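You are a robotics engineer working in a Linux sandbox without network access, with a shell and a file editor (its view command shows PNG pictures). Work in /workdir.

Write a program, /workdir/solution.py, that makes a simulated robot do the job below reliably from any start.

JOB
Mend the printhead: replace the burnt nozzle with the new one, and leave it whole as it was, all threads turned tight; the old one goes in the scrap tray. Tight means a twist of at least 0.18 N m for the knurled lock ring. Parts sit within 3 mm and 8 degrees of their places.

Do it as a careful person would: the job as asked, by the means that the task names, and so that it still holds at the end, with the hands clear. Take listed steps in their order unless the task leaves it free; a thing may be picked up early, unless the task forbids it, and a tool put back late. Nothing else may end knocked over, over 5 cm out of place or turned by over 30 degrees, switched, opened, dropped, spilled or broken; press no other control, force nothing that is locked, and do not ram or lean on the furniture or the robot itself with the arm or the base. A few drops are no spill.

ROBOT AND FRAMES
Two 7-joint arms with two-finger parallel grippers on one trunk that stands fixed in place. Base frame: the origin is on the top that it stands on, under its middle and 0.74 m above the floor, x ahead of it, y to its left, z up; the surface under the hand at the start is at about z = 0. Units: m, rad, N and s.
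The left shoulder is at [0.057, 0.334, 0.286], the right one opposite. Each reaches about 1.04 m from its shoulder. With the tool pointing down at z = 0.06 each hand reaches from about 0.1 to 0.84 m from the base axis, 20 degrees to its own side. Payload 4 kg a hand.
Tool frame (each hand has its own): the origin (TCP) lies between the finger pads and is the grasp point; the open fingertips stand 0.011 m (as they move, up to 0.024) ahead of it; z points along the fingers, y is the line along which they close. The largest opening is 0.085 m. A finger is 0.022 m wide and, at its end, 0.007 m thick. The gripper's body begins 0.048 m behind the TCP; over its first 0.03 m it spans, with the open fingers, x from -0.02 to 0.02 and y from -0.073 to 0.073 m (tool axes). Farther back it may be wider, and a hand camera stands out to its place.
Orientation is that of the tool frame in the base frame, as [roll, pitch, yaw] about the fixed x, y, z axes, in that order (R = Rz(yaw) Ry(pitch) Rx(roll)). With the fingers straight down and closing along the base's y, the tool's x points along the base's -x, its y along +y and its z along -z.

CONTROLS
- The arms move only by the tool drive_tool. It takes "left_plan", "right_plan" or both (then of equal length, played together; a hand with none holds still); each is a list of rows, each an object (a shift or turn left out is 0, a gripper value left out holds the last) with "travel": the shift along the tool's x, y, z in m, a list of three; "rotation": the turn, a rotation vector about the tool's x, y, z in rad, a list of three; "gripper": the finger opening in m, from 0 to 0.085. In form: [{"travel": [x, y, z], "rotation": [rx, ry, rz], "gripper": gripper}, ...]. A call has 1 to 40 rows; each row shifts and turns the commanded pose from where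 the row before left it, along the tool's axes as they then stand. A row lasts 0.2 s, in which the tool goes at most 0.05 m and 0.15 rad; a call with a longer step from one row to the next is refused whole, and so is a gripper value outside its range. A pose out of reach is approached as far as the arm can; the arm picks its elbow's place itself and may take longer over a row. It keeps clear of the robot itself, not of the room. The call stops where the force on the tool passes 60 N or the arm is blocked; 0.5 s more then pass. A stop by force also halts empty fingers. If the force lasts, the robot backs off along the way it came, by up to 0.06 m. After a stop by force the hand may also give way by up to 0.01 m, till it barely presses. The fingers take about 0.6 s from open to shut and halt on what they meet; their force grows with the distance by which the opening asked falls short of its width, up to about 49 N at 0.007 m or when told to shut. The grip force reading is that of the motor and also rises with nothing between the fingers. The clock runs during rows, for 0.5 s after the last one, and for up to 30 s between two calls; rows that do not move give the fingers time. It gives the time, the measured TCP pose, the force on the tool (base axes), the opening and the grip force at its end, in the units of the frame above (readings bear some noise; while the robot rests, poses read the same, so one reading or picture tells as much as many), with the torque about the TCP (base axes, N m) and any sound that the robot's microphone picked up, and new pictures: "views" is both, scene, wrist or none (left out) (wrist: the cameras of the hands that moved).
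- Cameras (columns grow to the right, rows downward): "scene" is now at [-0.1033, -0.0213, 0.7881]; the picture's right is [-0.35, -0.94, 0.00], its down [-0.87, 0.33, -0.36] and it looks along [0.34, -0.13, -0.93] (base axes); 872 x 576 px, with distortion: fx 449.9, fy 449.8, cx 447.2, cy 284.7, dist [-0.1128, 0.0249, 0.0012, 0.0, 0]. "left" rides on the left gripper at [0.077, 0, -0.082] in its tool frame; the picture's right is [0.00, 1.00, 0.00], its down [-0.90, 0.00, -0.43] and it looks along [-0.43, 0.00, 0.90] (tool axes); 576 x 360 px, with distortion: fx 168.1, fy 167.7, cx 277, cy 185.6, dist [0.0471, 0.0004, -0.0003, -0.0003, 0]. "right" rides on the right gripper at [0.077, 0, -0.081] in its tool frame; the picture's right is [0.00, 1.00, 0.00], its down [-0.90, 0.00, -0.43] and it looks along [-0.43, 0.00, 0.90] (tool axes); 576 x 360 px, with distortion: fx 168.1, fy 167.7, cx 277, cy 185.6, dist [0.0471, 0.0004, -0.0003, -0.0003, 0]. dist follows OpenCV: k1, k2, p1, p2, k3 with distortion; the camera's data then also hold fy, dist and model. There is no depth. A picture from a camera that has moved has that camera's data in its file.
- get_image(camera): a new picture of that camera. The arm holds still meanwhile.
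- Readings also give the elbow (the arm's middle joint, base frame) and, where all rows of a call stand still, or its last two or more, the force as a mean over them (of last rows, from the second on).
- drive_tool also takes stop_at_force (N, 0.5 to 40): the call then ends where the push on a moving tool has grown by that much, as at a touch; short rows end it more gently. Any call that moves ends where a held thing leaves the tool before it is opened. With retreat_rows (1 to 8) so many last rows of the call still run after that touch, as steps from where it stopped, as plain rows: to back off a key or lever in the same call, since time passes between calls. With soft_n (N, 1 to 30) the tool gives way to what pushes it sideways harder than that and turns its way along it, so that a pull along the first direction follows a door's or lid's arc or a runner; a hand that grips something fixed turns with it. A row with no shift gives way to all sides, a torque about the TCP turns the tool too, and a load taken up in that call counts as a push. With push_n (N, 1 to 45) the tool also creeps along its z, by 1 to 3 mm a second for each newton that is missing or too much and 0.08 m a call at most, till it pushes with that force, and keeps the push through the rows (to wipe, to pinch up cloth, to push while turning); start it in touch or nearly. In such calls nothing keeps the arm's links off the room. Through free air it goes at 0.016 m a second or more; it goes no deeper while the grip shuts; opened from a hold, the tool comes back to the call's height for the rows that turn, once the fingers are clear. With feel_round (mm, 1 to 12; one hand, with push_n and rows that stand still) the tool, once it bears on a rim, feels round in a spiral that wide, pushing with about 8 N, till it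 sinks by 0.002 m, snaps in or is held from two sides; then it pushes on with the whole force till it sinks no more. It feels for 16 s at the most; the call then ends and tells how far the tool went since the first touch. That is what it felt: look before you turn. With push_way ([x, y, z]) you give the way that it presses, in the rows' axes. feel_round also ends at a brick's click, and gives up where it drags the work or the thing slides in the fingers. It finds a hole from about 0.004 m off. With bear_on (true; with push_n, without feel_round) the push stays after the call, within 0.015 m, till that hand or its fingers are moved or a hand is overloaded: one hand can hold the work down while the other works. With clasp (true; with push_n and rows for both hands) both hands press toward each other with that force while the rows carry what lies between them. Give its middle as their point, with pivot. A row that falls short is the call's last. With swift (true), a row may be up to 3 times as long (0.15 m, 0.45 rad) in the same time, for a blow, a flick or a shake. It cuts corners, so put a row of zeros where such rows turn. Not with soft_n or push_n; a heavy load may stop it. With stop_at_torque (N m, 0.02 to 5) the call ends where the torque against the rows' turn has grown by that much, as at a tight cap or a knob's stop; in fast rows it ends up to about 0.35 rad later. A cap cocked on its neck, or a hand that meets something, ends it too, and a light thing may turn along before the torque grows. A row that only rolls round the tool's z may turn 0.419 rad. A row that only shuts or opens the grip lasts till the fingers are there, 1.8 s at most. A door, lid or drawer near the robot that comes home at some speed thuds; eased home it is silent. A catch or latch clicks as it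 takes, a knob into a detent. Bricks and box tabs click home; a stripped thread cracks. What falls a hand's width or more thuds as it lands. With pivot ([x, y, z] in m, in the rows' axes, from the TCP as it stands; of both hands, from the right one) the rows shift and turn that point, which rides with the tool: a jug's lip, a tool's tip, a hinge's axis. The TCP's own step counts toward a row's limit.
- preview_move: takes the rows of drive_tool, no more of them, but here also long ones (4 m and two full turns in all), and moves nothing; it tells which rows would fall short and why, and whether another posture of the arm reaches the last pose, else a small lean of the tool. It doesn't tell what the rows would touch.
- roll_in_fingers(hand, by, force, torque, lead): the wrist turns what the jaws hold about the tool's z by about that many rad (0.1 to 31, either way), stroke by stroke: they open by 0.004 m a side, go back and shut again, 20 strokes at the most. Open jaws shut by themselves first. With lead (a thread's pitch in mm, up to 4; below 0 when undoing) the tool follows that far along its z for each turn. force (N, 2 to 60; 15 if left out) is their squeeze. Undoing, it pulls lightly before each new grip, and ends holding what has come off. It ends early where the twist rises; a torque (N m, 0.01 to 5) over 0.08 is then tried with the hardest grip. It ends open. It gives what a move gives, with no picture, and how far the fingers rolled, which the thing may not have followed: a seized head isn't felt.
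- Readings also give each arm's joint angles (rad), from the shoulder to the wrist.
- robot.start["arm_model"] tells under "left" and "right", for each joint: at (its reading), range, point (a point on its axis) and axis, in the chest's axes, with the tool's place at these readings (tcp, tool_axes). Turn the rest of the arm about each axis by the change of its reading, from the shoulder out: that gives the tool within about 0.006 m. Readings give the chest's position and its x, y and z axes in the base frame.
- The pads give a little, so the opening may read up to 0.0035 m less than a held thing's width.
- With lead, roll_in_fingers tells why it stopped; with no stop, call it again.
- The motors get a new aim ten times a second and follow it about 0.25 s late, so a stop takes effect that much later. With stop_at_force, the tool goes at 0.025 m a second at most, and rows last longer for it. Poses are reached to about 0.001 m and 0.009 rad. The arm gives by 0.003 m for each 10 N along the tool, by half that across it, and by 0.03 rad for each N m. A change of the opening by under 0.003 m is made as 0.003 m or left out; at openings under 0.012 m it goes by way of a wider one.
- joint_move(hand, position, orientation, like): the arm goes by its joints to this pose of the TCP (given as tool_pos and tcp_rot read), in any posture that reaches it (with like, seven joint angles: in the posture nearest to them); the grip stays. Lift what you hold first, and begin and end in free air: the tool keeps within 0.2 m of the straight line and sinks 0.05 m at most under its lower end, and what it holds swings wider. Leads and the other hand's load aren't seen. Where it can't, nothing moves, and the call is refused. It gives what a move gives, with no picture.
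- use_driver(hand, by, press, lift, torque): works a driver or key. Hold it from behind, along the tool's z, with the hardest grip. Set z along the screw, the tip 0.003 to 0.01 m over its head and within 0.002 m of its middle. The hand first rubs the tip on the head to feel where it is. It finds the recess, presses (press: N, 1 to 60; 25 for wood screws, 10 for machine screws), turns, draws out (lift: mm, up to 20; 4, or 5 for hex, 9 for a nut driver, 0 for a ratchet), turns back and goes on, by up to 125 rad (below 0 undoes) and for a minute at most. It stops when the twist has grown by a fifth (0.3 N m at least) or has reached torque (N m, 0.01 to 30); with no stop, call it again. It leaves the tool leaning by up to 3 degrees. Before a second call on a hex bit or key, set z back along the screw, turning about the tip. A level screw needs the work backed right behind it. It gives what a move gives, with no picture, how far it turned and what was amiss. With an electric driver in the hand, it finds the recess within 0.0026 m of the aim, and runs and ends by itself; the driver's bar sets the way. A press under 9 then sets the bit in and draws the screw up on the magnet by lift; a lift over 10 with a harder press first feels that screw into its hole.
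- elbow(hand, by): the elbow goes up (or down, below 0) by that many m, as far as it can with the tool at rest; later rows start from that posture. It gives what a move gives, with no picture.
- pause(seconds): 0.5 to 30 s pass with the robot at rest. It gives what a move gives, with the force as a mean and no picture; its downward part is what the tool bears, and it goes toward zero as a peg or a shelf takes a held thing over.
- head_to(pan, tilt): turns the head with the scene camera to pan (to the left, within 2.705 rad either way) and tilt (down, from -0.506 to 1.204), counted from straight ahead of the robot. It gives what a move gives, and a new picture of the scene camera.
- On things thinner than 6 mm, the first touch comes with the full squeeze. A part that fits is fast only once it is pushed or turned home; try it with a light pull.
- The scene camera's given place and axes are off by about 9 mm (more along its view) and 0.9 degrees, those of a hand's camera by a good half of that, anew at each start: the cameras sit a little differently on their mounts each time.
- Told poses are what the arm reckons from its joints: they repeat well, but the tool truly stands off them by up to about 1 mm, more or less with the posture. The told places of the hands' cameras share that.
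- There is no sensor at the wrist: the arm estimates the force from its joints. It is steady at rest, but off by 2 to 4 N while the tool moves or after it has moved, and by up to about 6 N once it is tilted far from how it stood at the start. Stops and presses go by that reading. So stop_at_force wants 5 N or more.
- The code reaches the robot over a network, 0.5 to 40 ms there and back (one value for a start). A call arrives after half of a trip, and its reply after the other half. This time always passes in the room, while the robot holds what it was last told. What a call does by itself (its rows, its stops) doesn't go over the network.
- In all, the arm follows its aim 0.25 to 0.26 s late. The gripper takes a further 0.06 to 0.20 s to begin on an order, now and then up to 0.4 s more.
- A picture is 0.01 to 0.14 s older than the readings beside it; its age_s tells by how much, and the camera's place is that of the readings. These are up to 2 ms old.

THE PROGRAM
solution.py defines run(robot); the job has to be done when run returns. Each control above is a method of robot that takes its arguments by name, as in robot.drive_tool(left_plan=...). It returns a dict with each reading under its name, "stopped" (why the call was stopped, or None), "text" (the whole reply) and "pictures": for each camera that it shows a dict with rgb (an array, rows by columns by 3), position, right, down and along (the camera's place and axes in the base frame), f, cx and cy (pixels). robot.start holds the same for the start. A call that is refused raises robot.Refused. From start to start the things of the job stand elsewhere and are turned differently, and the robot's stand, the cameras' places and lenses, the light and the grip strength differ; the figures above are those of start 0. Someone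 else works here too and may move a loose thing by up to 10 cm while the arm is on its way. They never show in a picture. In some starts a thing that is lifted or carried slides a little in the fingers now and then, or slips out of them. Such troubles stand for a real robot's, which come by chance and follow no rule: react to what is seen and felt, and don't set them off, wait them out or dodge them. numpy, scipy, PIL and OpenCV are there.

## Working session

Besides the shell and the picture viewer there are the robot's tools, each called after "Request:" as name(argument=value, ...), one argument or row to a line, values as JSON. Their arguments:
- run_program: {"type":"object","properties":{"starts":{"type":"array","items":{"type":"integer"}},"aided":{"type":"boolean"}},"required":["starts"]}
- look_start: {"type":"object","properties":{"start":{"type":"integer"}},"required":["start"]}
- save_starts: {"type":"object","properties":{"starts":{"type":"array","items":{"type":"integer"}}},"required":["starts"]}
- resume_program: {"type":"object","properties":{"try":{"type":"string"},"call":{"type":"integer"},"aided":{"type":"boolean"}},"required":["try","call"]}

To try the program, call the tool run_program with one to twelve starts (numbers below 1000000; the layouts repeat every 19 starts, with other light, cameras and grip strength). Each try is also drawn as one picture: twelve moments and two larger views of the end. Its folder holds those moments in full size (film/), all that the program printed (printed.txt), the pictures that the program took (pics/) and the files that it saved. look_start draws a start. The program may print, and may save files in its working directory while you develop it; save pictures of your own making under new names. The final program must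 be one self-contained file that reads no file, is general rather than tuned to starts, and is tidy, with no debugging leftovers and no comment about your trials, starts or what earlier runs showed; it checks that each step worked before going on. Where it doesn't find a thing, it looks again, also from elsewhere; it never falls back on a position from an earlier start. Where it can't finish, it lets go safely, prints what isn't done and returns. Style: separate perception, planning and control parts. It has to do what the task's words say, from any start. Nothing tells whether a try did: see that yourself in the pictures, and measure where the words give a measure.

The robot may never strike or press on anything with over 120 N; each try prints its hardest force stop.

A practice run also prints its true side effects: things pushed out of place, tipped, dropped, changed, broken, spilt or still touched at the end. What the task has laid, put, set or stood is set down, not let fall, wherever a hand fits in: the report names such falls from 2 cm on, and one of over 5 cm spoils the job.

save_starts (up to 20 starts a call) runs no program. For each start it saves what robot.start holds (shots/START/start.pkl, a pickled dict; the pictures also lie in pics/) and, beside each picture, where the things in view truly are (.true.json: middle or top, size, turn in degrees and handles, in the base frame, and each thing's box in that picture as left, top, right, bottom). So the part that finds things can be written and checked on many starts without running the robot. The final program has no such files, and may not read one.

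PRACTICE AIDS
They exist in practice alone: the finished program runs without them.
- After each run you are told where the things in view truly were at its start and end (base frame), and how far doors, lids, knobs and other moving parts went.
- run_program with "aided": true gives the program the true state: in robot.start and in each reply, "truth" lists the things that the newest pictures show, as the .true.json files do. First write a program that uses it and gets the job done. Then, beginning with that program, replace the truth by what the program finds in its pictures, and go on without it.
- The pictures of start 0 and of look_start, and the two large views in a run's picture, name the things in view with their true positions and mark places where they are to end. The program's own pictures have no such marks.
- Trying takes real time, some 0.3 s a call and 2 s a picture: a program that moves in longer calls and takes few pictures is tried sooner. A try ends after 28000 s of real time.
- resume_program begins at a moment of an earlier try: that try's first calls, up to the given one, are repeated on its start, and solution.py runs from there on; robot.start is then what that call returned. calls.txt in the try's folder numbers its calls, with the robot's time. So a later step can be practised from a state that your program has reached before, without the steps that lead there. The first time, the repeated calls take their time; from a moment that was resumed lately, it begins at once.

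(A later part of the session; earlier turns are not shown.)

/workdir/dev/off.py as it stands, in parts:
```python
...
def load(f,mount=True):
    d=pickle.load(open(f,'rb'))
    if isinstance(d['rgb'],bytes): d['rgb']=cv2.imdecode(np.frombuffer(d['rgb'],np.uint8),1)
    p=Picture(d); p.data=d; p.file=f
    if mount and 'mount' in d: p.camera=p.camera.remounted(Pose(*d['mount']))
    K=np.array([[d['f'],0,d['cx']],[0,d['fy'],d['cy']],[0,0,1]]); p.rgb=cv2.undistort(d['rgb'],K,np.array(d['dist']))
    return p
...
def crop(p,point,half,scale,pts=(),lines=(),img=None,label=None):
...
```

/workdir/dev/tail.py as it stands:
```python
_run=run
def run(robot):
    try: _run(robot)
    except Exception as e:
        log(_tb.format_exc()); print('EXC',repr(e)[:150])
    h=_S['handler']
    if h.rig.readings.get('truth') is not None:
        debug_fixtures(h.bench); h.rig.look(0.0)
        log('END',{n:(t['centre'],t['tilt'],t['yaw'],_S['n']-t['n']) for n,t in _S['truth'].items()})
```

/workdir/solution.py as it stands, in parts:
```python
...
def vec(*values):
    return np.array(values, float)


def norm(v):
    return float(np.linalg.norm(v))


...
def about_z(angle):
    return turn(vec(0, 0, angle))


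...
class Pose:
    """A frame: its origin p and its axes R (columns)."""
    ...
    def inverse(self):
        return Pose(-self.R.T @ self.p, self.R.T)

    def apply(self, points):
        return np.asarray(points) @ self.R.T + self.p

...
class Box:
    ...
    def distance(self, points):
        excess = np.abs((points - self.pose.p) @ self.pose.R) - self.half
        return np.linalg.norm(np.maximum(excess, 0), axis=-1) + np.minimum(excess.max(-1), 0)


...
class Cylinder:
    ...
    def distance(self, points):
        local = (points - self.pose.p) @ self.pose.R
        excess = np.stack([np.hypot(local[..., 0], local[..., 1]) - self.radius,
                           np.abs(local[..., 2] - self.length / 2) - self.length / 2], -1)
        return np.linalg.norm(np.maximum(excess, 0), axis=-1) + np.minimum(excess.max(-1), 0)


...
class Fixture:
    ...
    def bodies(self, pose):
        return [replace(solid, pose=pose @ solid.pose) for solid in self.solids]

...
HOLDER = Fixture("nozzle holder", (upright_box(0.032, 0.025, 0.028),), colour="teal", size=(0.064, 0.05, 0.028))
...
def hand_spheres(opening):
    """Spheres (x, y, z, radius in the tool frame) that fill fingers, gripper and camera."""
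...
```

```bash
cd /workdir && ls runs/035_start92 runs/035_start92/film && cat runs/035_start92/printed.txt && sed -n 1,90p runs/035_start92/calls.txt | cut -c1-170
```

```text
runs/035_start92:
calls.txt
film
film.png
pics
printed.txt
solution.py

runs/035_start92/film:
00_0s.png
01_28s.png
02_54s.png
03_82s.png
04_112s.png
05_148s.png
06_186s.png
07_268s.png
08_342s.png
09_407s.png
10_503s.png
11_616s.png
Trouble: the left hand did not get there: stopped in row 7 (left hand): the held thing left the tool; the commanded pose is now the measured one.
Done.
1 7.7 s joint_move
2 8.8 s drive_tool
3 16.0 s joint_move
4 17.2 s drive_tool
5 18.3 s head_to
6 28.2 s drive_tool
7 30.2 s drive_tool
8 31.3 s elbow
9 31.4 s get_image
10 32.7 s drive_tool
11 34.0 s elbow
12 34.0 s get_image
13 37.6 s drive_tool
14 37.6 s get_image
15 41.2 s drive_tool
16 42.2 s elbow
17 42.2 s get_image
18 45.8 s drive_tool
19 48.1 s elbow
20 48.1 s get_image
21 53.9 s drive_tool
22 62.4 s drive_tool
23 64.7 s drive_tool
24 66.9 s elbow
25 67.0 s get_image
26 75.8 s drive_tool
27 76.9 s drive_tool
28 78.9 s elbow
29 78.9 s get_image
30 82.5 s drive_tool
31 82.5 s get_image
32 86.1 s drive_tool
33 86.1 s get_image
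34 89.7 s drive_tool
35 91.1 s elbow
36 91.2 s get_image
37 102.2 s drive_tool
38 104.5 s drive_tool
39 105.5 s head_to
40 111.7 s drive_tool
41 113.4 s elbow
42 113.4 s get_image
43 117.0 s drive_tool
44 117.0 s get_image
45 123.4 s drive_tool
46 125.4 s elbow
47 125.4 s get_image
48 128.3 s drive_tool
49 133.3 s drive_tool
50 134.2 s drive_tool
51 136.6 s drive_tool
52 137.7 s drive_tool
53 140.8 s drive_tool
54 142.9 s drive_tool
55 144.0 s drive_tool
56 147.3 s drive_tool
57 148.4 s drive_tool
58 148.4 s get_image
59 152.0 s drive_tool
60 152.0 s get_image
61 155.6 s drive_tool
62 156.8 s elbow
63 156.8 s get_image
64 161.1 s drive_tool
65 162.1 s elbow
66 162.1 s get_image
67 165.7 s drive_tool
68 165.7 s get_image
69 169.9 s drive_tool
70 171.4 s elbow
71 171.5 s get_image
72 175.9 s drive_tool
73 175.9 s get_image
74 179.4 s drive_tool
75 179.5 s get_image
76 183.6 s drive_tool
77 184.9 s elbow
78 185.0 s get_image
79 186.3 s drive_tool
80 187.5 s elbow
81 187.6 s get_image
82 191.7 s drive_tool
83 192.9 s elbow
84 192.9 s get_image
85 196.5 s drive_tool
86 198.0 s elbow
87 198.0 s get_image
88 199.6 s drive_tool
89 202.4 s drive_tool
90 203.5 s elbow
```

View /workdir/runs/035_start92/film.png

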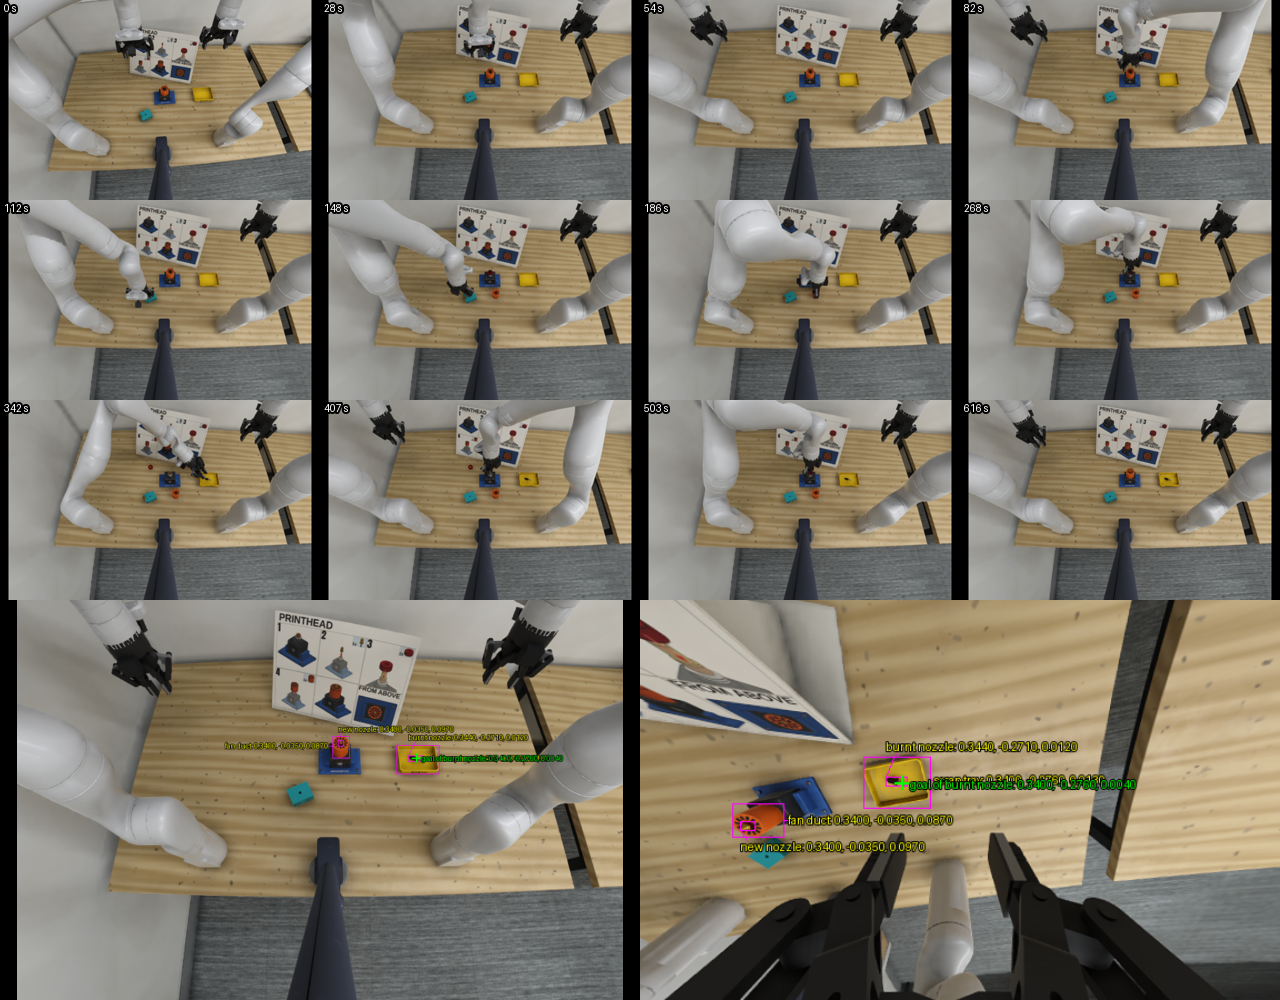

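View /workdir/runs/035_start89/film.png

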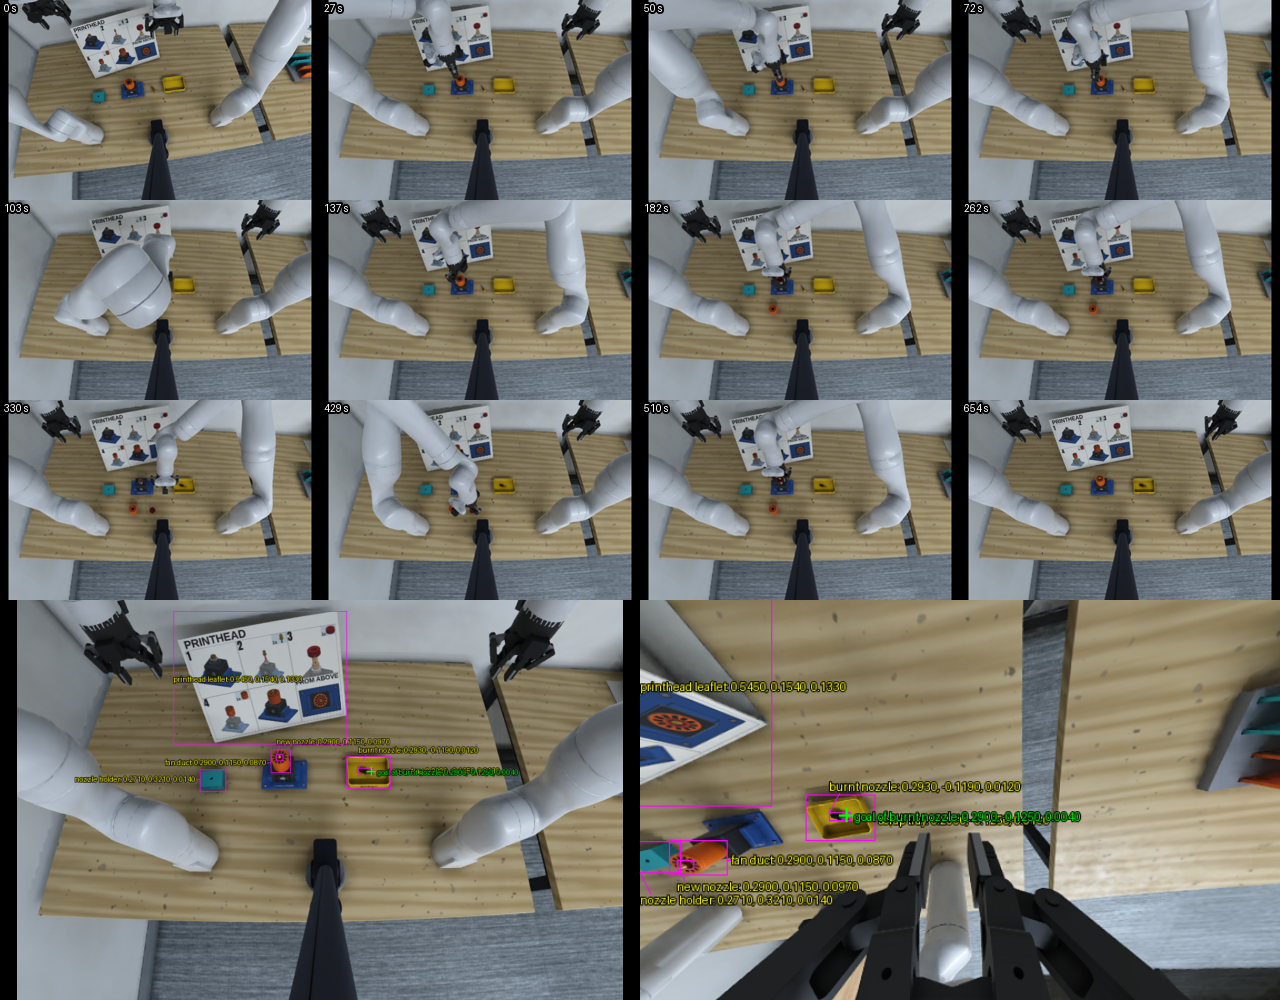

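```bash
cd /workdir && ls runs/035_start89/film runs/035_start89/pics | tr '\n' ' ' && python3 - <<'P'
from PIL import Image, ImageDraw
import glob
fs=sorted(glob.glob('runs/035_start89/film/*.png'))[1:]
print(Image.open(fs[0]).size)
W=Image.new('RGB',(4*400,3*300))
for i,f in enumerate(fs):
    im=Image.open(f).convert('RGB'); w,h=im.size
    c=im.crop((int(.24*w),int(.28*h),int(.58*w),int(.28*h)+int(.34*w*.75))).resize((400,300),Image.LANCZOS)
    d=ImageDraw.Draw(c); d.text((4,4),f.split('/')[-1],fill='yellow'); d.line((100,0,100,300),fill='red')
    W.paste(c,(i%4*400,i//4*300))
W.save('/tmp/h89.png')
P
sed -n 100,175p runs/035_start89/calls.txt | tr '\n' ';'
```

```text
runs/035_start89/film: 00_0s.png 01_27s.png 02_50s.png 03_72s.png 04_103s.png 05_137s.png 06_182s.png 07_262s.png 08_330s.png 09_429s.png 10_510s.png 11_654s.png  runs/035_start89/pics: 000_left.json 000_left.png 000_right.json 000_right.png 000_scene.json 000_scene.png 007_scene.json 007_scene.png 010_left.json 010_left.png 015_left.json 015_left.png 018_left.json 018_left.png 020_left.json 020_left.png 023_left.json 023_left.png 028_right.json 028_right.png 030_right.json 030_right.png 033_right.json 033_right.png 037_right.json 037_right.png 040_right.json 040_right.png 043_scene.json 043_scene.png 046_left.json 046_left.png 048_left.json 048_left.png 052_left.json 052_left.png 054_left.json 054_left.png 058_left.json 058_left.png 062_left.json 062_left.png 116_right.json 116_right.png 125_right.json 125_right.png 127_right.json 127_right.png 131_right.json 131_right.png 134_right.json 134_right.png 137_right.json 137_right.png 141_right.json 141_right.png 145_left.json 145_left.png 148_left.json 148_left.png 151_left.json 151_left.png 156_left.json 156_left.png 170_left.json 170_left.png 174_left.json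 174_left.png 177_left.json 177_left.png 181_left.json 181_left.png 184_right.json 184_right.png 187_right.json 187_right.png 191_right.json 191_right.png 196_right.json 196_right.png 207_right.json 207_right.png 228_right.json 228_right.png 232_right.json 232_right.png 234_right.json 234_right.png 237_right.json 237_right.png 243_right.json 243_right.png 252_right.json 252_right.png 261_right.json 261_right.png (640, 400)
100 305.4 s drive_tool;101 305.4 s get_image;102 311.8 s drive_tool;103 313.5 s elbow;104 313.5 s get_image;105 317.2 s drive_tool;106 318.6 s elbow;107 318.6 s get_image;108 325.0 s drive_tool;109 326.6 s elbow;110 326.6 s get_image;111 330.2 s drive_tool;112 331.8 s elbow;113 331.8 s get_image;114 339.5 s drive_tool;115 345.4 s drive_tool;116 346.6 s elbow;117 346.7 s get_image;118 350.2 s drive_tool;119 350.3 s get_image;120 356.6 s drive_tool;121 359.0 s elbow;122 359.1 s get_image;123 361.7 s drive_tool;124 364.4 s drive_tool;125 365.2 s drive_tool;126 367.5 s drive_tool;127 367.5 s get_image;128 368.5 s drive_tool;129 370.6 s drive_tool;130 379.2 s drive_tool;131 380.3 s drive_tool;132 381.4 s elbow;133 382.6 s drive_tool;134 384.5 s drive_tool;135 386.0 s drive_tool;136 404.5 s drive_tool;137 406.1 s drive_tool;138 407.2 s drive_tool;139 407.2 s get_image;140 416.0 s drive_tool;141 418.5 s drive_tool;142 419.6 s drive_tool;143 419.6 s get_image;144 423.2 s drive_tool;145 424.9 s elbow;146 425.0 s get_image;147 428.5 s drive_tool;148 430.1 s elbow;149 430.2 s get_image;150 438.5 s drive_tool;151 445.9 s drive_tool;152 445.9 s get_image;153 449.4 s drive_tool;154 450.7 s elbow;155 450.7 s get_image;156 457.1 s drive_tool;157 459.1 s elbow;158 459.1 s get_image;159 461.1 s drive_tool;160 466.5 s drive_tool;161 467.4 s drive_tool;162 469.7 s drive_tool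;163 469.8 s get_image;164 470.9 s drive_tool;165 473.0 s drive_tool;166 476.0 s drive_tool;167 477.1 s elbow;168 477.9 s drive_tool;169 478.8 s drive_tool;170 482.8 s drive_tool;171 483.9 s drive_tool;172 485.2 s drive_tool;173 485.2 s get_image;174 489.6 s drive_tool;175 490.3 s drive_tool;
```

View /tmp/h89.png

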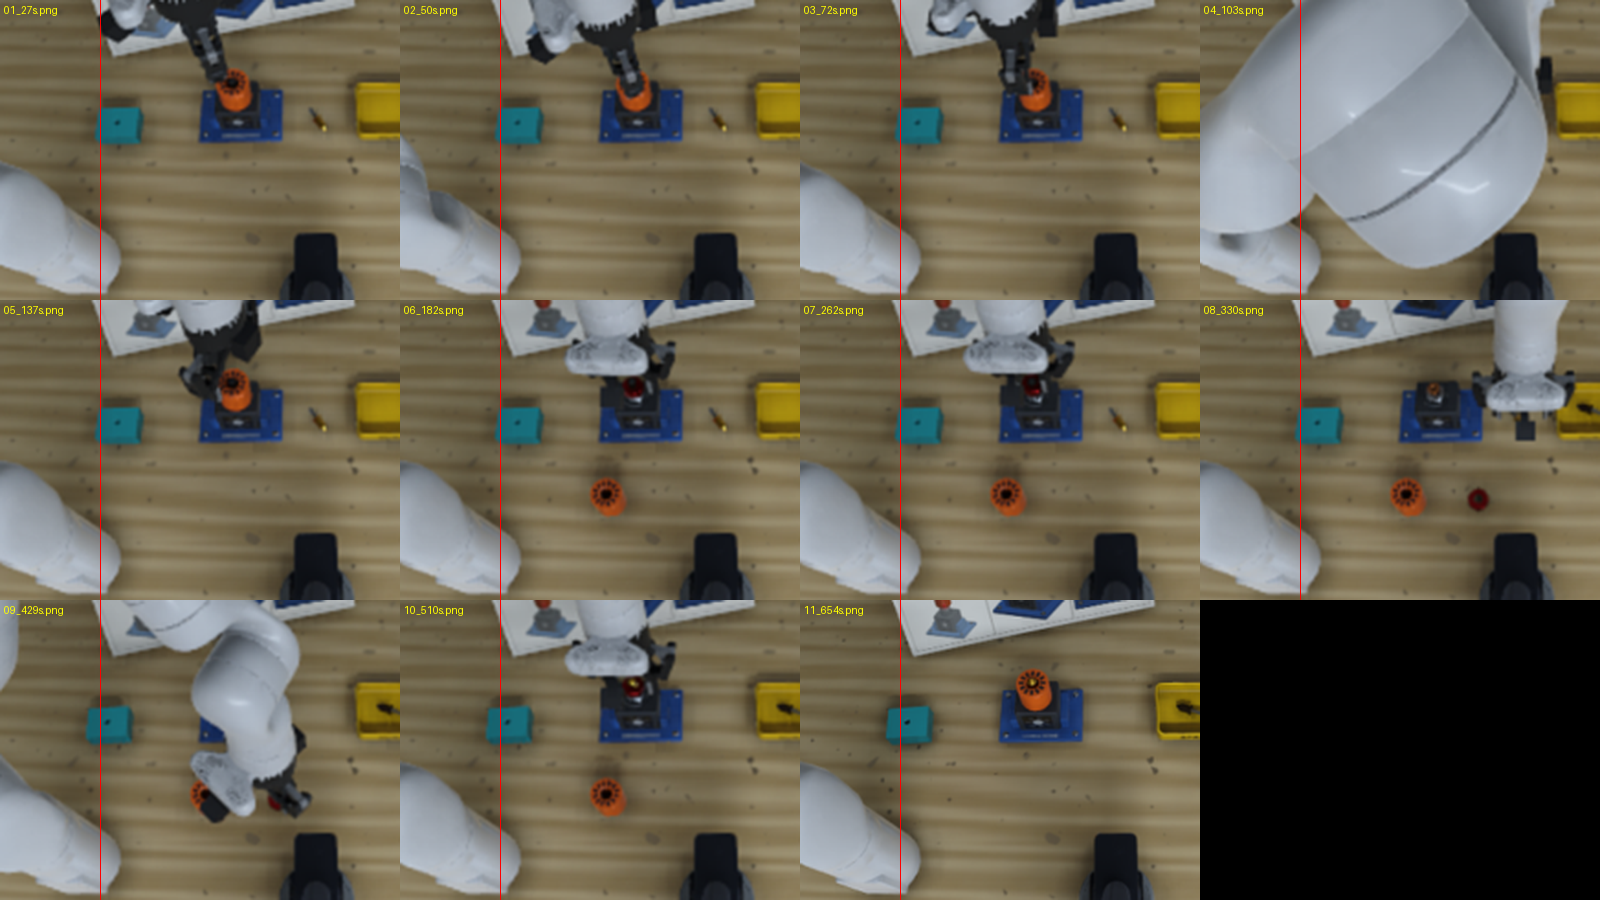

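```bash
cd /workdir && python3 - <<'P'
from PIL import Image, ImageDraw
import json, numpy as np
names=['145_left','148_left','151_left','156_left','170_left','174_left']
W=Image.new('RGB',(3*576,2*360))
for i,n in enumerate(names):
    im=Image.open(f'runs/035_start89/pics/{n}.png').convert('RGB')
    j=json.load(open(f'runs/035_start89/pics/{n}.json'))
    d=ImageDraw.Draw(im); d.text((4,4),n,fill='yellow')
    P=np.array(j['position']); R=np.array([j['right'],j['down'],j['along']])
    print(n,np.round(P,3),np.round(j['along'],2),np.round(j['down'],2))
    for c,col in (((0.27,0.305,0.028),'red'),((0.271,0.321,0.028),'lime')):
        l=R@(np.array(c)-P)
        if l[2]>0:
            x,y=l[:2]/l[2]; r2=x*x+y*y; k=1+j['dist'][0]*r2+j['dist'][1]*r2*r2
            u,v=j['f']*x*k+j['cx'],j['f']*y*k+j['cy']; d.ellipse((u-2,v-2,u+2,v+2),fill=col)
    W.paste(im,(i%3*576,i//3*360))
W.save('/tmp/h89b.png')
P
```

```text
145_left [ 0.187 -0.012  0.154] [ 0.43 -0.   -0.9 ] [0.9  0.   0.43]
148_left [ 0.27  -0.094  0.154] [ 0.    0.43 -0.9 ] [-0.    0.9   0.43]
151_left [0.268 0.07  0.155] [ 0.01 -0.43 -0.9 ] [-0.   -0.9   0.43]
156_left [0.316 0.022 0.12 ] [-0.24 -0.18 -0.96] [-0.78 -0.55  0.3 ]
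170_left [0.32  0.253 0.027] [-0.19 -0.87  0.46] [0.11 0.45 0.89]
174_left [ 0.207 -0.003  0.148] [-0.3   0.32 -0.9 ] [-0.64  0.63  0.44]
```

View /tmp/h89b.png

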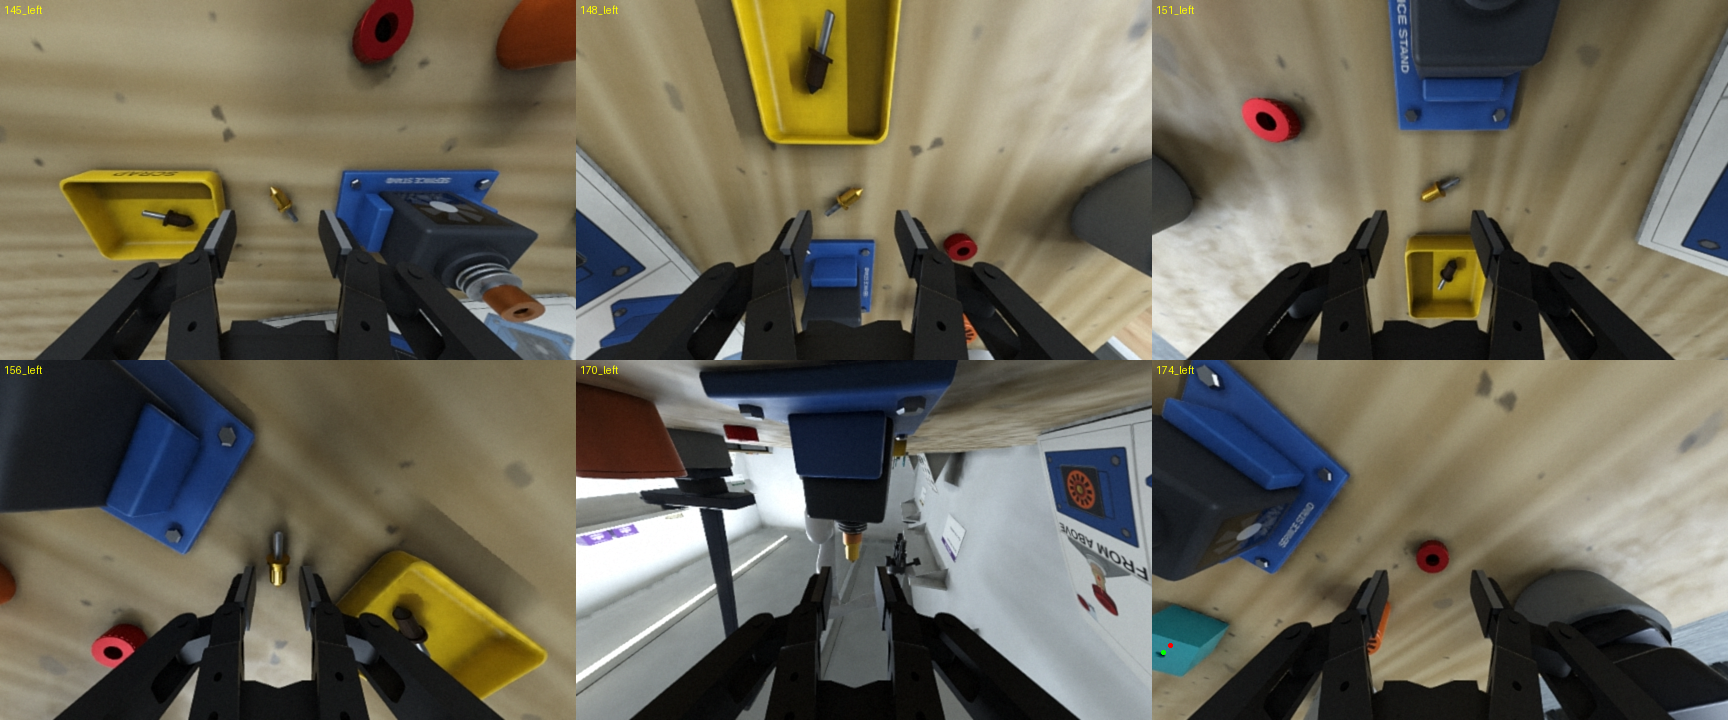

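```bash
cd /workdir && cp solution.py dev/solution_035.py && rm -rf src_bak_035 && cp -r src src_bak_035 && python3 - <<'P'
import json, numpy as np, solution as s
j=json.load(open('runs/035_start89/pics/170_left.json'))
C=np.array([j['right'],j['down'],j['along']]).T
M=np.array([[0,1,0],[-0.9,0,-0.43],[-0.43,0,0.9]],float).T; M/=np.linalg.norm(M,axis=0)
R=C@M.T
p=np.array(j['position'])-R@s.LENS
print('tool',p.round(4)); print(R.round(2))
hold=s.HOLDER.bodies(s.Pose(s.vec(0.27,0.305,0),s.about_z(-np.pi/2)))
sp=s.hand_spheres(0.032)
for fwd in (0,0.01,0.02,0.03,0.04):
    T=s.Pose(p+fwd*R[:,2],R)
    c=T.apply(sp[:,:3]); d=hold[0].distance(c)-sp[:,3]
    k=d.argsort()[:3]
    print(fwd,[(sp[i].round(3).tolist(),round(d[i],4)) for i in k],'lowest',(c[:,2]-sp[:,3]).min().round(4))
    # holder's top corners in tool frame
    print('   corners',T.inverse().apply([(0.295,0.273,0.028),(0.295,0.337,0.028),(0.245,0.273,0.028)]).round(3).tolist())
P
cat dev/S dev/T | head -20; cat build.sh; ls dev
```

```text
tool [0.3035 0.1758 0.1064]
[[-0.01  0.98 -0.22]
 [-0.03 -0.22 -0.97]
 [-1.   -0.01  0.03]]
0 [([0.058, -0.024, -0.175, 0.025], np.float64(0.0049)), ([0.08, 0.0, -0.092, 0.023], np.float64(0.0065)), ([0.055, 0.0, -0.11, 0.02], np.float64(0.0175))] lowest 0.0003
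   corners [[0.075, -0.029, -0.096], [0.073, -0.043, -0.158], [0.076, -0.078, -0.085]]
0.01 [([0.058, -0.024, -0.175, 0.025], np.float64(0.0006)), ([0.08, 0.0, -0.092, 0.023], np.float64(0.0093)), ([0.055, 0.0, -0.11, 0.02], np.float64(0.0159))] lowest 0.0006
   corners [[0.075, -0.029, -0.106], [0.073, -0.043, -0.168], [0.076, -0.078, -0.095]]
0.02 [([0.058, -0.024, -0.175, 0.025], np.float64(-0.0011)), ([0.08, 0.0, -0.092, 0.023], np.float64(0.0147)), ([0.055, 0.0, -0.11, 0.02], np.float64(0.016))] lowest 0.0009
   corners [[0.075, -0.029, -0.116], [0.073, -0.043, -0.178], [0.076, -0.078, -0.105]]
0.03 [([0.058, -0.024, -0.175, 0.025], np.float64(-0.0025)), ([0.055, 0.0, -0.11, 0.02], np.float64(0.0189)), ([0.08, 0.0, -0.092, 0.023], np.float64(0.0217))] lowest 0.0013
   corners [[0.075, -0.029, -0.126], [0.073, -0.043, -0.188], [0.076, -0.078, -0.115]]
0.04 [([0.058, -0.024, -0.175, 0.025], np.float64(-0.0038)), ([0.055, 0.0, -0.11, 0.02], np.float64(0.0239)), ([0.08, 0.0, -0.092, 0.023], np.float64(0.0296))] lowest 0.0016
   corners [[0.075, -0.029, -0.136], [0.073, -0.043, -0.198], [0.076, -0.078, -0.125]]
#!/bin/bash
# S run [starts]: summary of the logs
cd /workdir; r=$1; shift
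for d in $( [ $# -gt 0 ] && for s in $@; do echo runs/${r}_start$s; done || ls -d runs/${r}_start*); do echo "== $d"; grep -E "${P:-^(TROUBLE|NOPATH|FELT|Traceback|.*Error)}" $d/log.txt | cut -c1-${W:-190}; done
#!/bin/bash
# T run start from to: terse story
sed -n "/$3/,/$4/p" /workdir/runs/$1_start$2/log.txt | grep -E "${P:-^(TROUBLE|LOCATED|GRASP|LOWERED|FELT|SWEEP|DROP|NOPATH|   check)}" | sed -E "s/array\(|\)\)|[(),']//g; s/ +/ /g; s/([0-9]\.[0-9]{3})[0-9]/\1/g; s/(burnt|new) nozzle |lock ring |fan duct //; s/ \| true.*\] ([0-9]+) [-0-9.]+ age ([0-9]+) err/ T\1 a\2/; s/ a[0-9]{2,} \[.*//; s/^LOCATED/L/; s/^GRASP/G/" | cut -c1-${W:-130} | head -${N:-60}
#!/bin/bash
# dev build: build.sh [extra tail file]
cd /workdir; cat src/[0-9]*.py dev/dbg.py ${1:-dev/tail.py} > solution.py; cd /tmp && python3 -c "exec(open('/workdir/solution.py').read())" && python3 -m pyflakes /workdir/solution.py 2>/dev/null
true
L
R
S
T
aided1.py
arm.py
base.py
c.py
dbg.py
e1.py
e2.py
e3.py
e4.py
e5.py
e6.py
geo1.py
groups.py
gstat.py
hist.py
kin0.py
off.py
solution_028.py
solution_031.py
solution_035.py
sub.py
sum1.py
t_cal.py
t_dark.py
t_end.py
t_fix.py
t_fx.py
t_gr.py
t_grasp.py
t_hol.py
t_hold.py
t_leaf.py
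t_leaf2.py
t_lie.py
t_m2.py
t_mast.py
t_noz.py
t_path.py
t_plan.py
t_probe.py
t_prof.py
t_ring.py
t_seat.py
t_sym.py
t_turn.py
t_view.py
t_x.py
t_x2.py
tail.py
tail_drop.py
tail_drop2.py
tail_flip.py
tail_giveup.py
tail_probe.py
tail_turn.py
track.py
unused.py
v.py
world.py
x1.py
```

```bash
cd /workdir && cat dev/tail.py | head -120; grep -n "#DBG" src/*.py | cut -c1-200
```

```text
_run=run
def run(robot):
    try: _run(robot)
    except Exception as e:
        log(_tb.format_exc()); print('EXC',repr(e)[:150])
    h=_S['handler']
    if h.rig.readings.get('truth') is not None:
        debug_fixtures(h.bench); h.rig.look(0.0)
        log('END',{n:(t['centre'],t['tilt'],t['yaw'],_S['n']-t['n']) for n,t in _S['truth'].items()})
src/20_perception.py:231:    log('      end', round(np.percentile(within, 20) / (np.median(rim) + 1e-3), 2))  #DBG
src/20_perception.py:241:            log('      facing', sign, round(facing, 2)) if facing > 0.2 else 0  #DBG
src/20_perception.py:266:    log('   pose', part.name, 'free', np.round(middle, 4), round(math.degrees(free.pose.tilt), 1), round(free.agreement, 3), 'rest', np.round(rest.pose.apply(part.middle), 4),
src/20_perception.py:317:    log('   fixture', fixture.name, len(pictures), round(sighting.agreement, 2), np.round(sighting.pose.p[:2], 3))  #DBG
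src/20_perception.py:333:    log('      wheel', round(abs(response[best]), 3))  #DBG
src/20_perception.py:343:    log('   marks', bool(marks), round(math.degrees(known.yaw), 1), round(math.degrees(change), 1))  #DBG
src/50_handling.py:61:            log('NOPATH', hand.name, *[(np.round(q.p, 3).tolist(), np.round(hand.arm.posture(q), 2).tolist()) for q in (hand.aim, goal)])  #DBG
src/50_handling.py:153:        log('CALIB', hand.name, len(cameras), np.round(hand.mount.p * 1000, 1), np.round(turn_vector(hand.mount.R) * 1000, 1), 'axis', np.round(self.axes[hand] * 1000, 1), 'err'
src/50_handling.py:177:        debug_pose(part, pose)  #DBG
src/50_handling.py:232:        log('   check', part.name, round(sighting.agreement, 2), round(norm(aside) * 1000, 1))  #DBG
src/50_handling.py:244:        log('GRASP', part.name, [(p[2].name, round(float(p[0]), 2)) for p in plans], grasp and (np.round(grasp.p * 1000), round(math.degrees(angle_between(grasp.axis, -UP)))))  
src/50_handling.py:276:        log('SWEEP', part.name, hand.name, opening, np.round(first.p, 3), np.round(last.p, 3), np.round(first.axis, 2))  #DBG
src/50_handling.py:367:        load.hand.look()  #DBG
src/50_handling.py:371:        log('LOWERED', load.part.name, np.round((load.pose.p - goal.p) * 1000, 1))  #DBG
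src/60_job.py:104:                log('FELT', search, np.round((self.load.pose.p - goal.p) * 1000, 1))  #DBG
src/60_job.py:125:        log('TIGHT', stop, self.ring_turn)  #DBG
src/60_job.py:171:                log('TROUBLE', trouble)  #DBG
src/60_job.py:195:        log('STEP', _)  #DBG
```

```bash
cd /workdir && ./build.sh
```

```text
(no output)
```

Request:
run_program(
  starts=[89],
  aided=true,
)

```text
start 89: the program ran to its end; ended at 617 s after 218 calls; force stops 0; side effects: none; picture: runs/036_start89/film.png
truly, at the start (base frame, m): new nozzle middle [0.28, -0.005, 0.008], turned 122.0 degrees; fan duct middle [0.29, 0.115, 0.087], turned -90.0 degrees; burnt nozzle middle [0.29, 0.115, 0.097], turned -90.0 degrees; scrap tray top [0.29, -0.125, 0.004], turned -90.0 degrees; scrap tray middle [0.29, -0.125, 0.013], turned -90.0 degrees; printhead leaflet middle [0.545, 0.154, 0.133], turned -77.0 degrees; nozzle holder middle [0.27, 0.305, 0.014], turned -90.0 degrees
truly, at the end (base frame, m): new nozzle middle [0.29, 0.115, 0.097], turned 180.0 degrees; knurled lock ring middle [0.29, 0.115, 0.094], turned -146.0 degrees; fan duct middle [0.29, 0.115, 0.087], turned -90.0 degrees; burnt nozzle middle [0.285, -0.135, 0.012], turned -155.0 degrees; scrap tray top [0.29, -0.125, 0.004], turned -90.0 degrees; nozzle holder middle [0.27, 0.305, 0.014], turned -90.0 degrees; printhead leaflet middle [0.545, 0.154, 0.133], turned -77.0 degrees; scrap tray middle [0.29, -0.125, 0.013], turned -90.0 degrees
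Done.
```

```bash
cd /workdir && grep -E "holder|^(STEP|GRASP|LOWERED|FELT|TROUBLE|FIX)" runs/036_start89/log.txt | cut -c1-220 | head -70
```

```text
STEP find the printhead
   fixture nozzle holder 1 0.96 [0.256 0.318]
   fixture nozzle holder 10 0.95 [0.27  0.307]
STEP find the new nozzle
STEP take the fan duct off
GRASP fan duct [('left', 0.11), ('right', 0.12)] (array([ 0.,  0., 39.]), 0)
LOWERED fan duct [ 0.1 -0.  -0.1]
STEP unscrew the lock ring
LOWERED lock ring [0.3 0.1 0.6]
STEP put the burnt nozzle in the scrap tray
GRASP burnt nozzle [('left', 0.31), ('right', 0.3)] (array([ 0.,  0., 48.]), 0)
LOWERED burnt nozzle [-0.1 -0.7 -0.4]
STEP put the new nozzle in
GRASP new nozzle [('left', 2.51), ('right', inf)] (array([-20.,   0.,  36.]), 90)
GRASP new nozzle [('left', 2.51), ('right', inf)] (array([-20.,   0.,  36.]), 90)
LOWERED new nozzle [ 0.3 -0.2  0.3]
STEP screw the lock ring tight
GRASP lock ring [('left', 1.09), ('right', 0.75)] (array([ 0.,  0., 25.]), 0)
LOWERED lock ring [ 0.5 -0.4  3. ]
STEP press the fan duct home
GRASP fan duct [('left', 0.12), ('right', 0.15)] (array([ 0.,  0., 39.]), 0)
LOWERED fan duct [0.6 0.7 0.9]
STEP take the hands clear
FIXTURE scrap tray [-0.6 -0.9] 0
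FIXTURE nozzle holder [-0.   1.8] 1
FIXTURE printhead leaflet [ 0.7 -0.7] 0
FIXTURE fan duct [-0.7 -0.2] 0
END {'new nozzle': ([0.29, 0.115, 0.097], 0, 180.0, 0), 'fan duct': ([0.29, 0.115, 0.087], 0, -90.0, 0), 'burnt nozzle': ([0.285, -0.135, 0.012], 98, -155.0, 0), 'scrap tray': ([0.29, -0.125, 0.013], 0, -90.0, 0), 'print
```

```bash
cd /workdir && cat dev/dbg.py | head -80; cat dev/world.py | head -60
```

```text
import pickle as _pk, traceback as _tb
_LOG=open('log.txt','w')
_S={'n':0,'pics':0,'truth':{},'rig':None,'handler':None}
def log(*a):
    print(*a,file=_LOG,flush=True)
def _short(v):
    return ' '.join(f'{x:.4f}' for x in v)
_NAMES={'new nozzle':'new nozzle','burnt nozzle':'burnt nozzle','lock ring':'knurled lock ring','fan duct':'fan duct'}
def _truth(r):
    for t in r.get('truth') or []:
        if 'centre' in t: _S['truth'][t['name']]=dict(t,n=_S['n'])
def debug_pose(part,pose,tag='LOCATED'):
    t=_S['truth'].get(_NAMES[part.name]); c=pose.apply(UP*part.length/2)
    log(tag,part.name,_short(c),'tilt',round(math.degrees(pose.tilt),1),'head',round(math.degrees(math.atan2(pose.axis[1],pose.axis[0]))),
        *(('| true',t['centre'],t['tilt'],t['yaw'],'age',_S['n']-t['n'],'err',np.round((c-t['centre'])*1000,1)) if t else ()))
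_orig_call=Rig.call
def _call(rig, control, **kw):
    r=_orig_call(rig,control,**kw); _S['n']+=1; _truth(r)
    for cam,d in (r.get('pictures') or {}).items():
        d=dict(d); d['reading']={k:v for k,v in rig.readings.items() if k not in('pictures','truth')}; d['truth']=r.get('truth'); d['cam']=cam
        if cam in rig.hands: d['mount']=(rig.hands[cam].mount.p,rig.hands[cam].mount.R)
        where=[f.name for f in _tb.extract_stack() if f.name not in('_call','look','<listcomp>','<genexpr>','call')][-1]
        ld=_S['handler'] and _S['handler'].load
        if ld: d['hold']=(ld.part.name,ld.hold.p,ld.hold.R)
        d['rgb']=cv2.imencode('.png',d['rgb'])[1].tobytes()
        _pk.dump(d,open(f"{_S['n']:03d}_{where}.pkl",'wb'))
    if control=='roll_in_fingers' and not _S.get('keys'): _S['keys']=1; log('KEYS',[k for k in r if not k.startswith(('left','right'))])
    if control in ('get_image',): log(f"  #{_S['n']} picture {kw['camera']} {where}"); return r
    extra=[l for l in r['text'].split('\n') if not l.startswith(('left_','right_','chest','head','time','left joints','right joints'))]
    h=kw.get('hand') or ('left' if 'left_plan' in kw else 'right' if 'right_plan' in kw else None)
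    opts={k:(np.round(v,3).tolist() if not isinstance(v,(str,bool)) else v) for k,v in kw.items() if not k.endswith('_plan') and k not in('hand','like','orientation','position')}
    if h and h+'_tool_pos' in r:
        ld=_S['handler'] and _S['handler'].load; held=''
        t=ld and _S['truth'].get(_NAMES[ld.part.name])
        if t and t['n']==_S['n']:
            tool=ld.hand.pose; held=f"HOLDERR {np.round((tool.inverse().apply(t['centre'])-ld.hold.apply(UP*ld.part.length/2))*1000,1)} tilt {t['tilt']}/{math.degrees(ld.pose.tilt):.0f}"
        log(f"  #{_S['n']} {r['time']} {control[:5]} {h[0]} n{len(kw.get(h+'_plan',[]))} {opts or ''} p {_short(r[h+'_tool_pos'])} r {r[h+'_tcp_rot']} F {r[h+'_contact_force']} w {r[h+'_grip_width']} g {r[h+'_grasp_force']} q7 {r[h+'_joint angles'][6]}",held, str([e.replace('the force on the tool changed by as much as was asked','TOUCH').split('; the commanded')[0] for e in extra])[:300] if extra else '')
    return r
Rig.call=_call
_orig_init=Handler.__init__
def _init(self,robot):
    _truth(robot.start); _orig_init(self,robot); _S['handler']=self
Handler.__init__=_init
def debug_fixtures(bench):
    for f,n in ((TRAY,'scrap tray'),(HOLDER,'nozzle holder'),(LEAFLET,'printhead leaflet'),(PRINTHEAD,'fan duct')):
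        q=bench.fixtures.get(f); t=_S['truth'].get(n)
        if q and t:
            c=np.array(t['centre'])
            if f is LEAFLET: c=c+about_z(math.radians(t['yaw']))@vec(0,-0.094,0)
            log('FIXTURE',n,np.round((q.p-c)[:2]*1000,1),round(math.degrees(wrap((math.atan2(q.R[1,0],q.R[0,0])-math.radians(t['yaw']))*2)/2)))
        else: log('FIXTURE',n,bool(q),bool(t))
exec(open('/workdir/dev/off.py').read())
import json
NAMES={NEW:'new nozzle'}
def world(n):
    st=pickle.load(open(f'shots/{n}/start.pkl','rb'))
    arms={h:ArmModel(st['arm_model'][h],st['chest position']) for h in HANDS}
    T={}
    for f in glob.glob(f'shots/{n}/**/*.true.json',recursive=True):
        d=json.load(open(f)); d=d['things'] if isinstance(d,dict) else d
        for t in d:
            if 'centre' in t: T[t['name']]=t
    b=Bench()
    flat=lambda t:Pose(vec(*t['centre'][:2],0),about_z(math.radians(t['yaw'])))
    b.fixtures[PRINTHEAD]=flat(T['fan duct']); b.fixtures[TRAY]=flat(T['scrap tray'])
    if 'nozzle holder' in T: b.fixtures[HOLDER]=flat(T['nozzle holder'])
    l=flat(T['printhead leaflet']); b.fixtures[LEAFLET]=Pose(l.apply(vec(0,-0.094,0)),l.R)
    b.parts.update({p:b.seat(p) for p in (DUCT,RING,BURNT)})
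    b.parts[NEW]=Pose(vec(*T['new nozzle']['centre'])-UP*0.0225)
    class O:
        colours={'wood':None}
        def sample(s,l,pts): return np.ones(pts.shape[:-1])
    b.overview=O()
    return arms,b,T
def planner(arms,b,h,opening,but=None,load=None):
    other=arms['left' if h=='right' else 'right']
    return Planner(arms[h],[TABLE]+b.obstacles(but)+other.resting_bodies(),opening,load)
```

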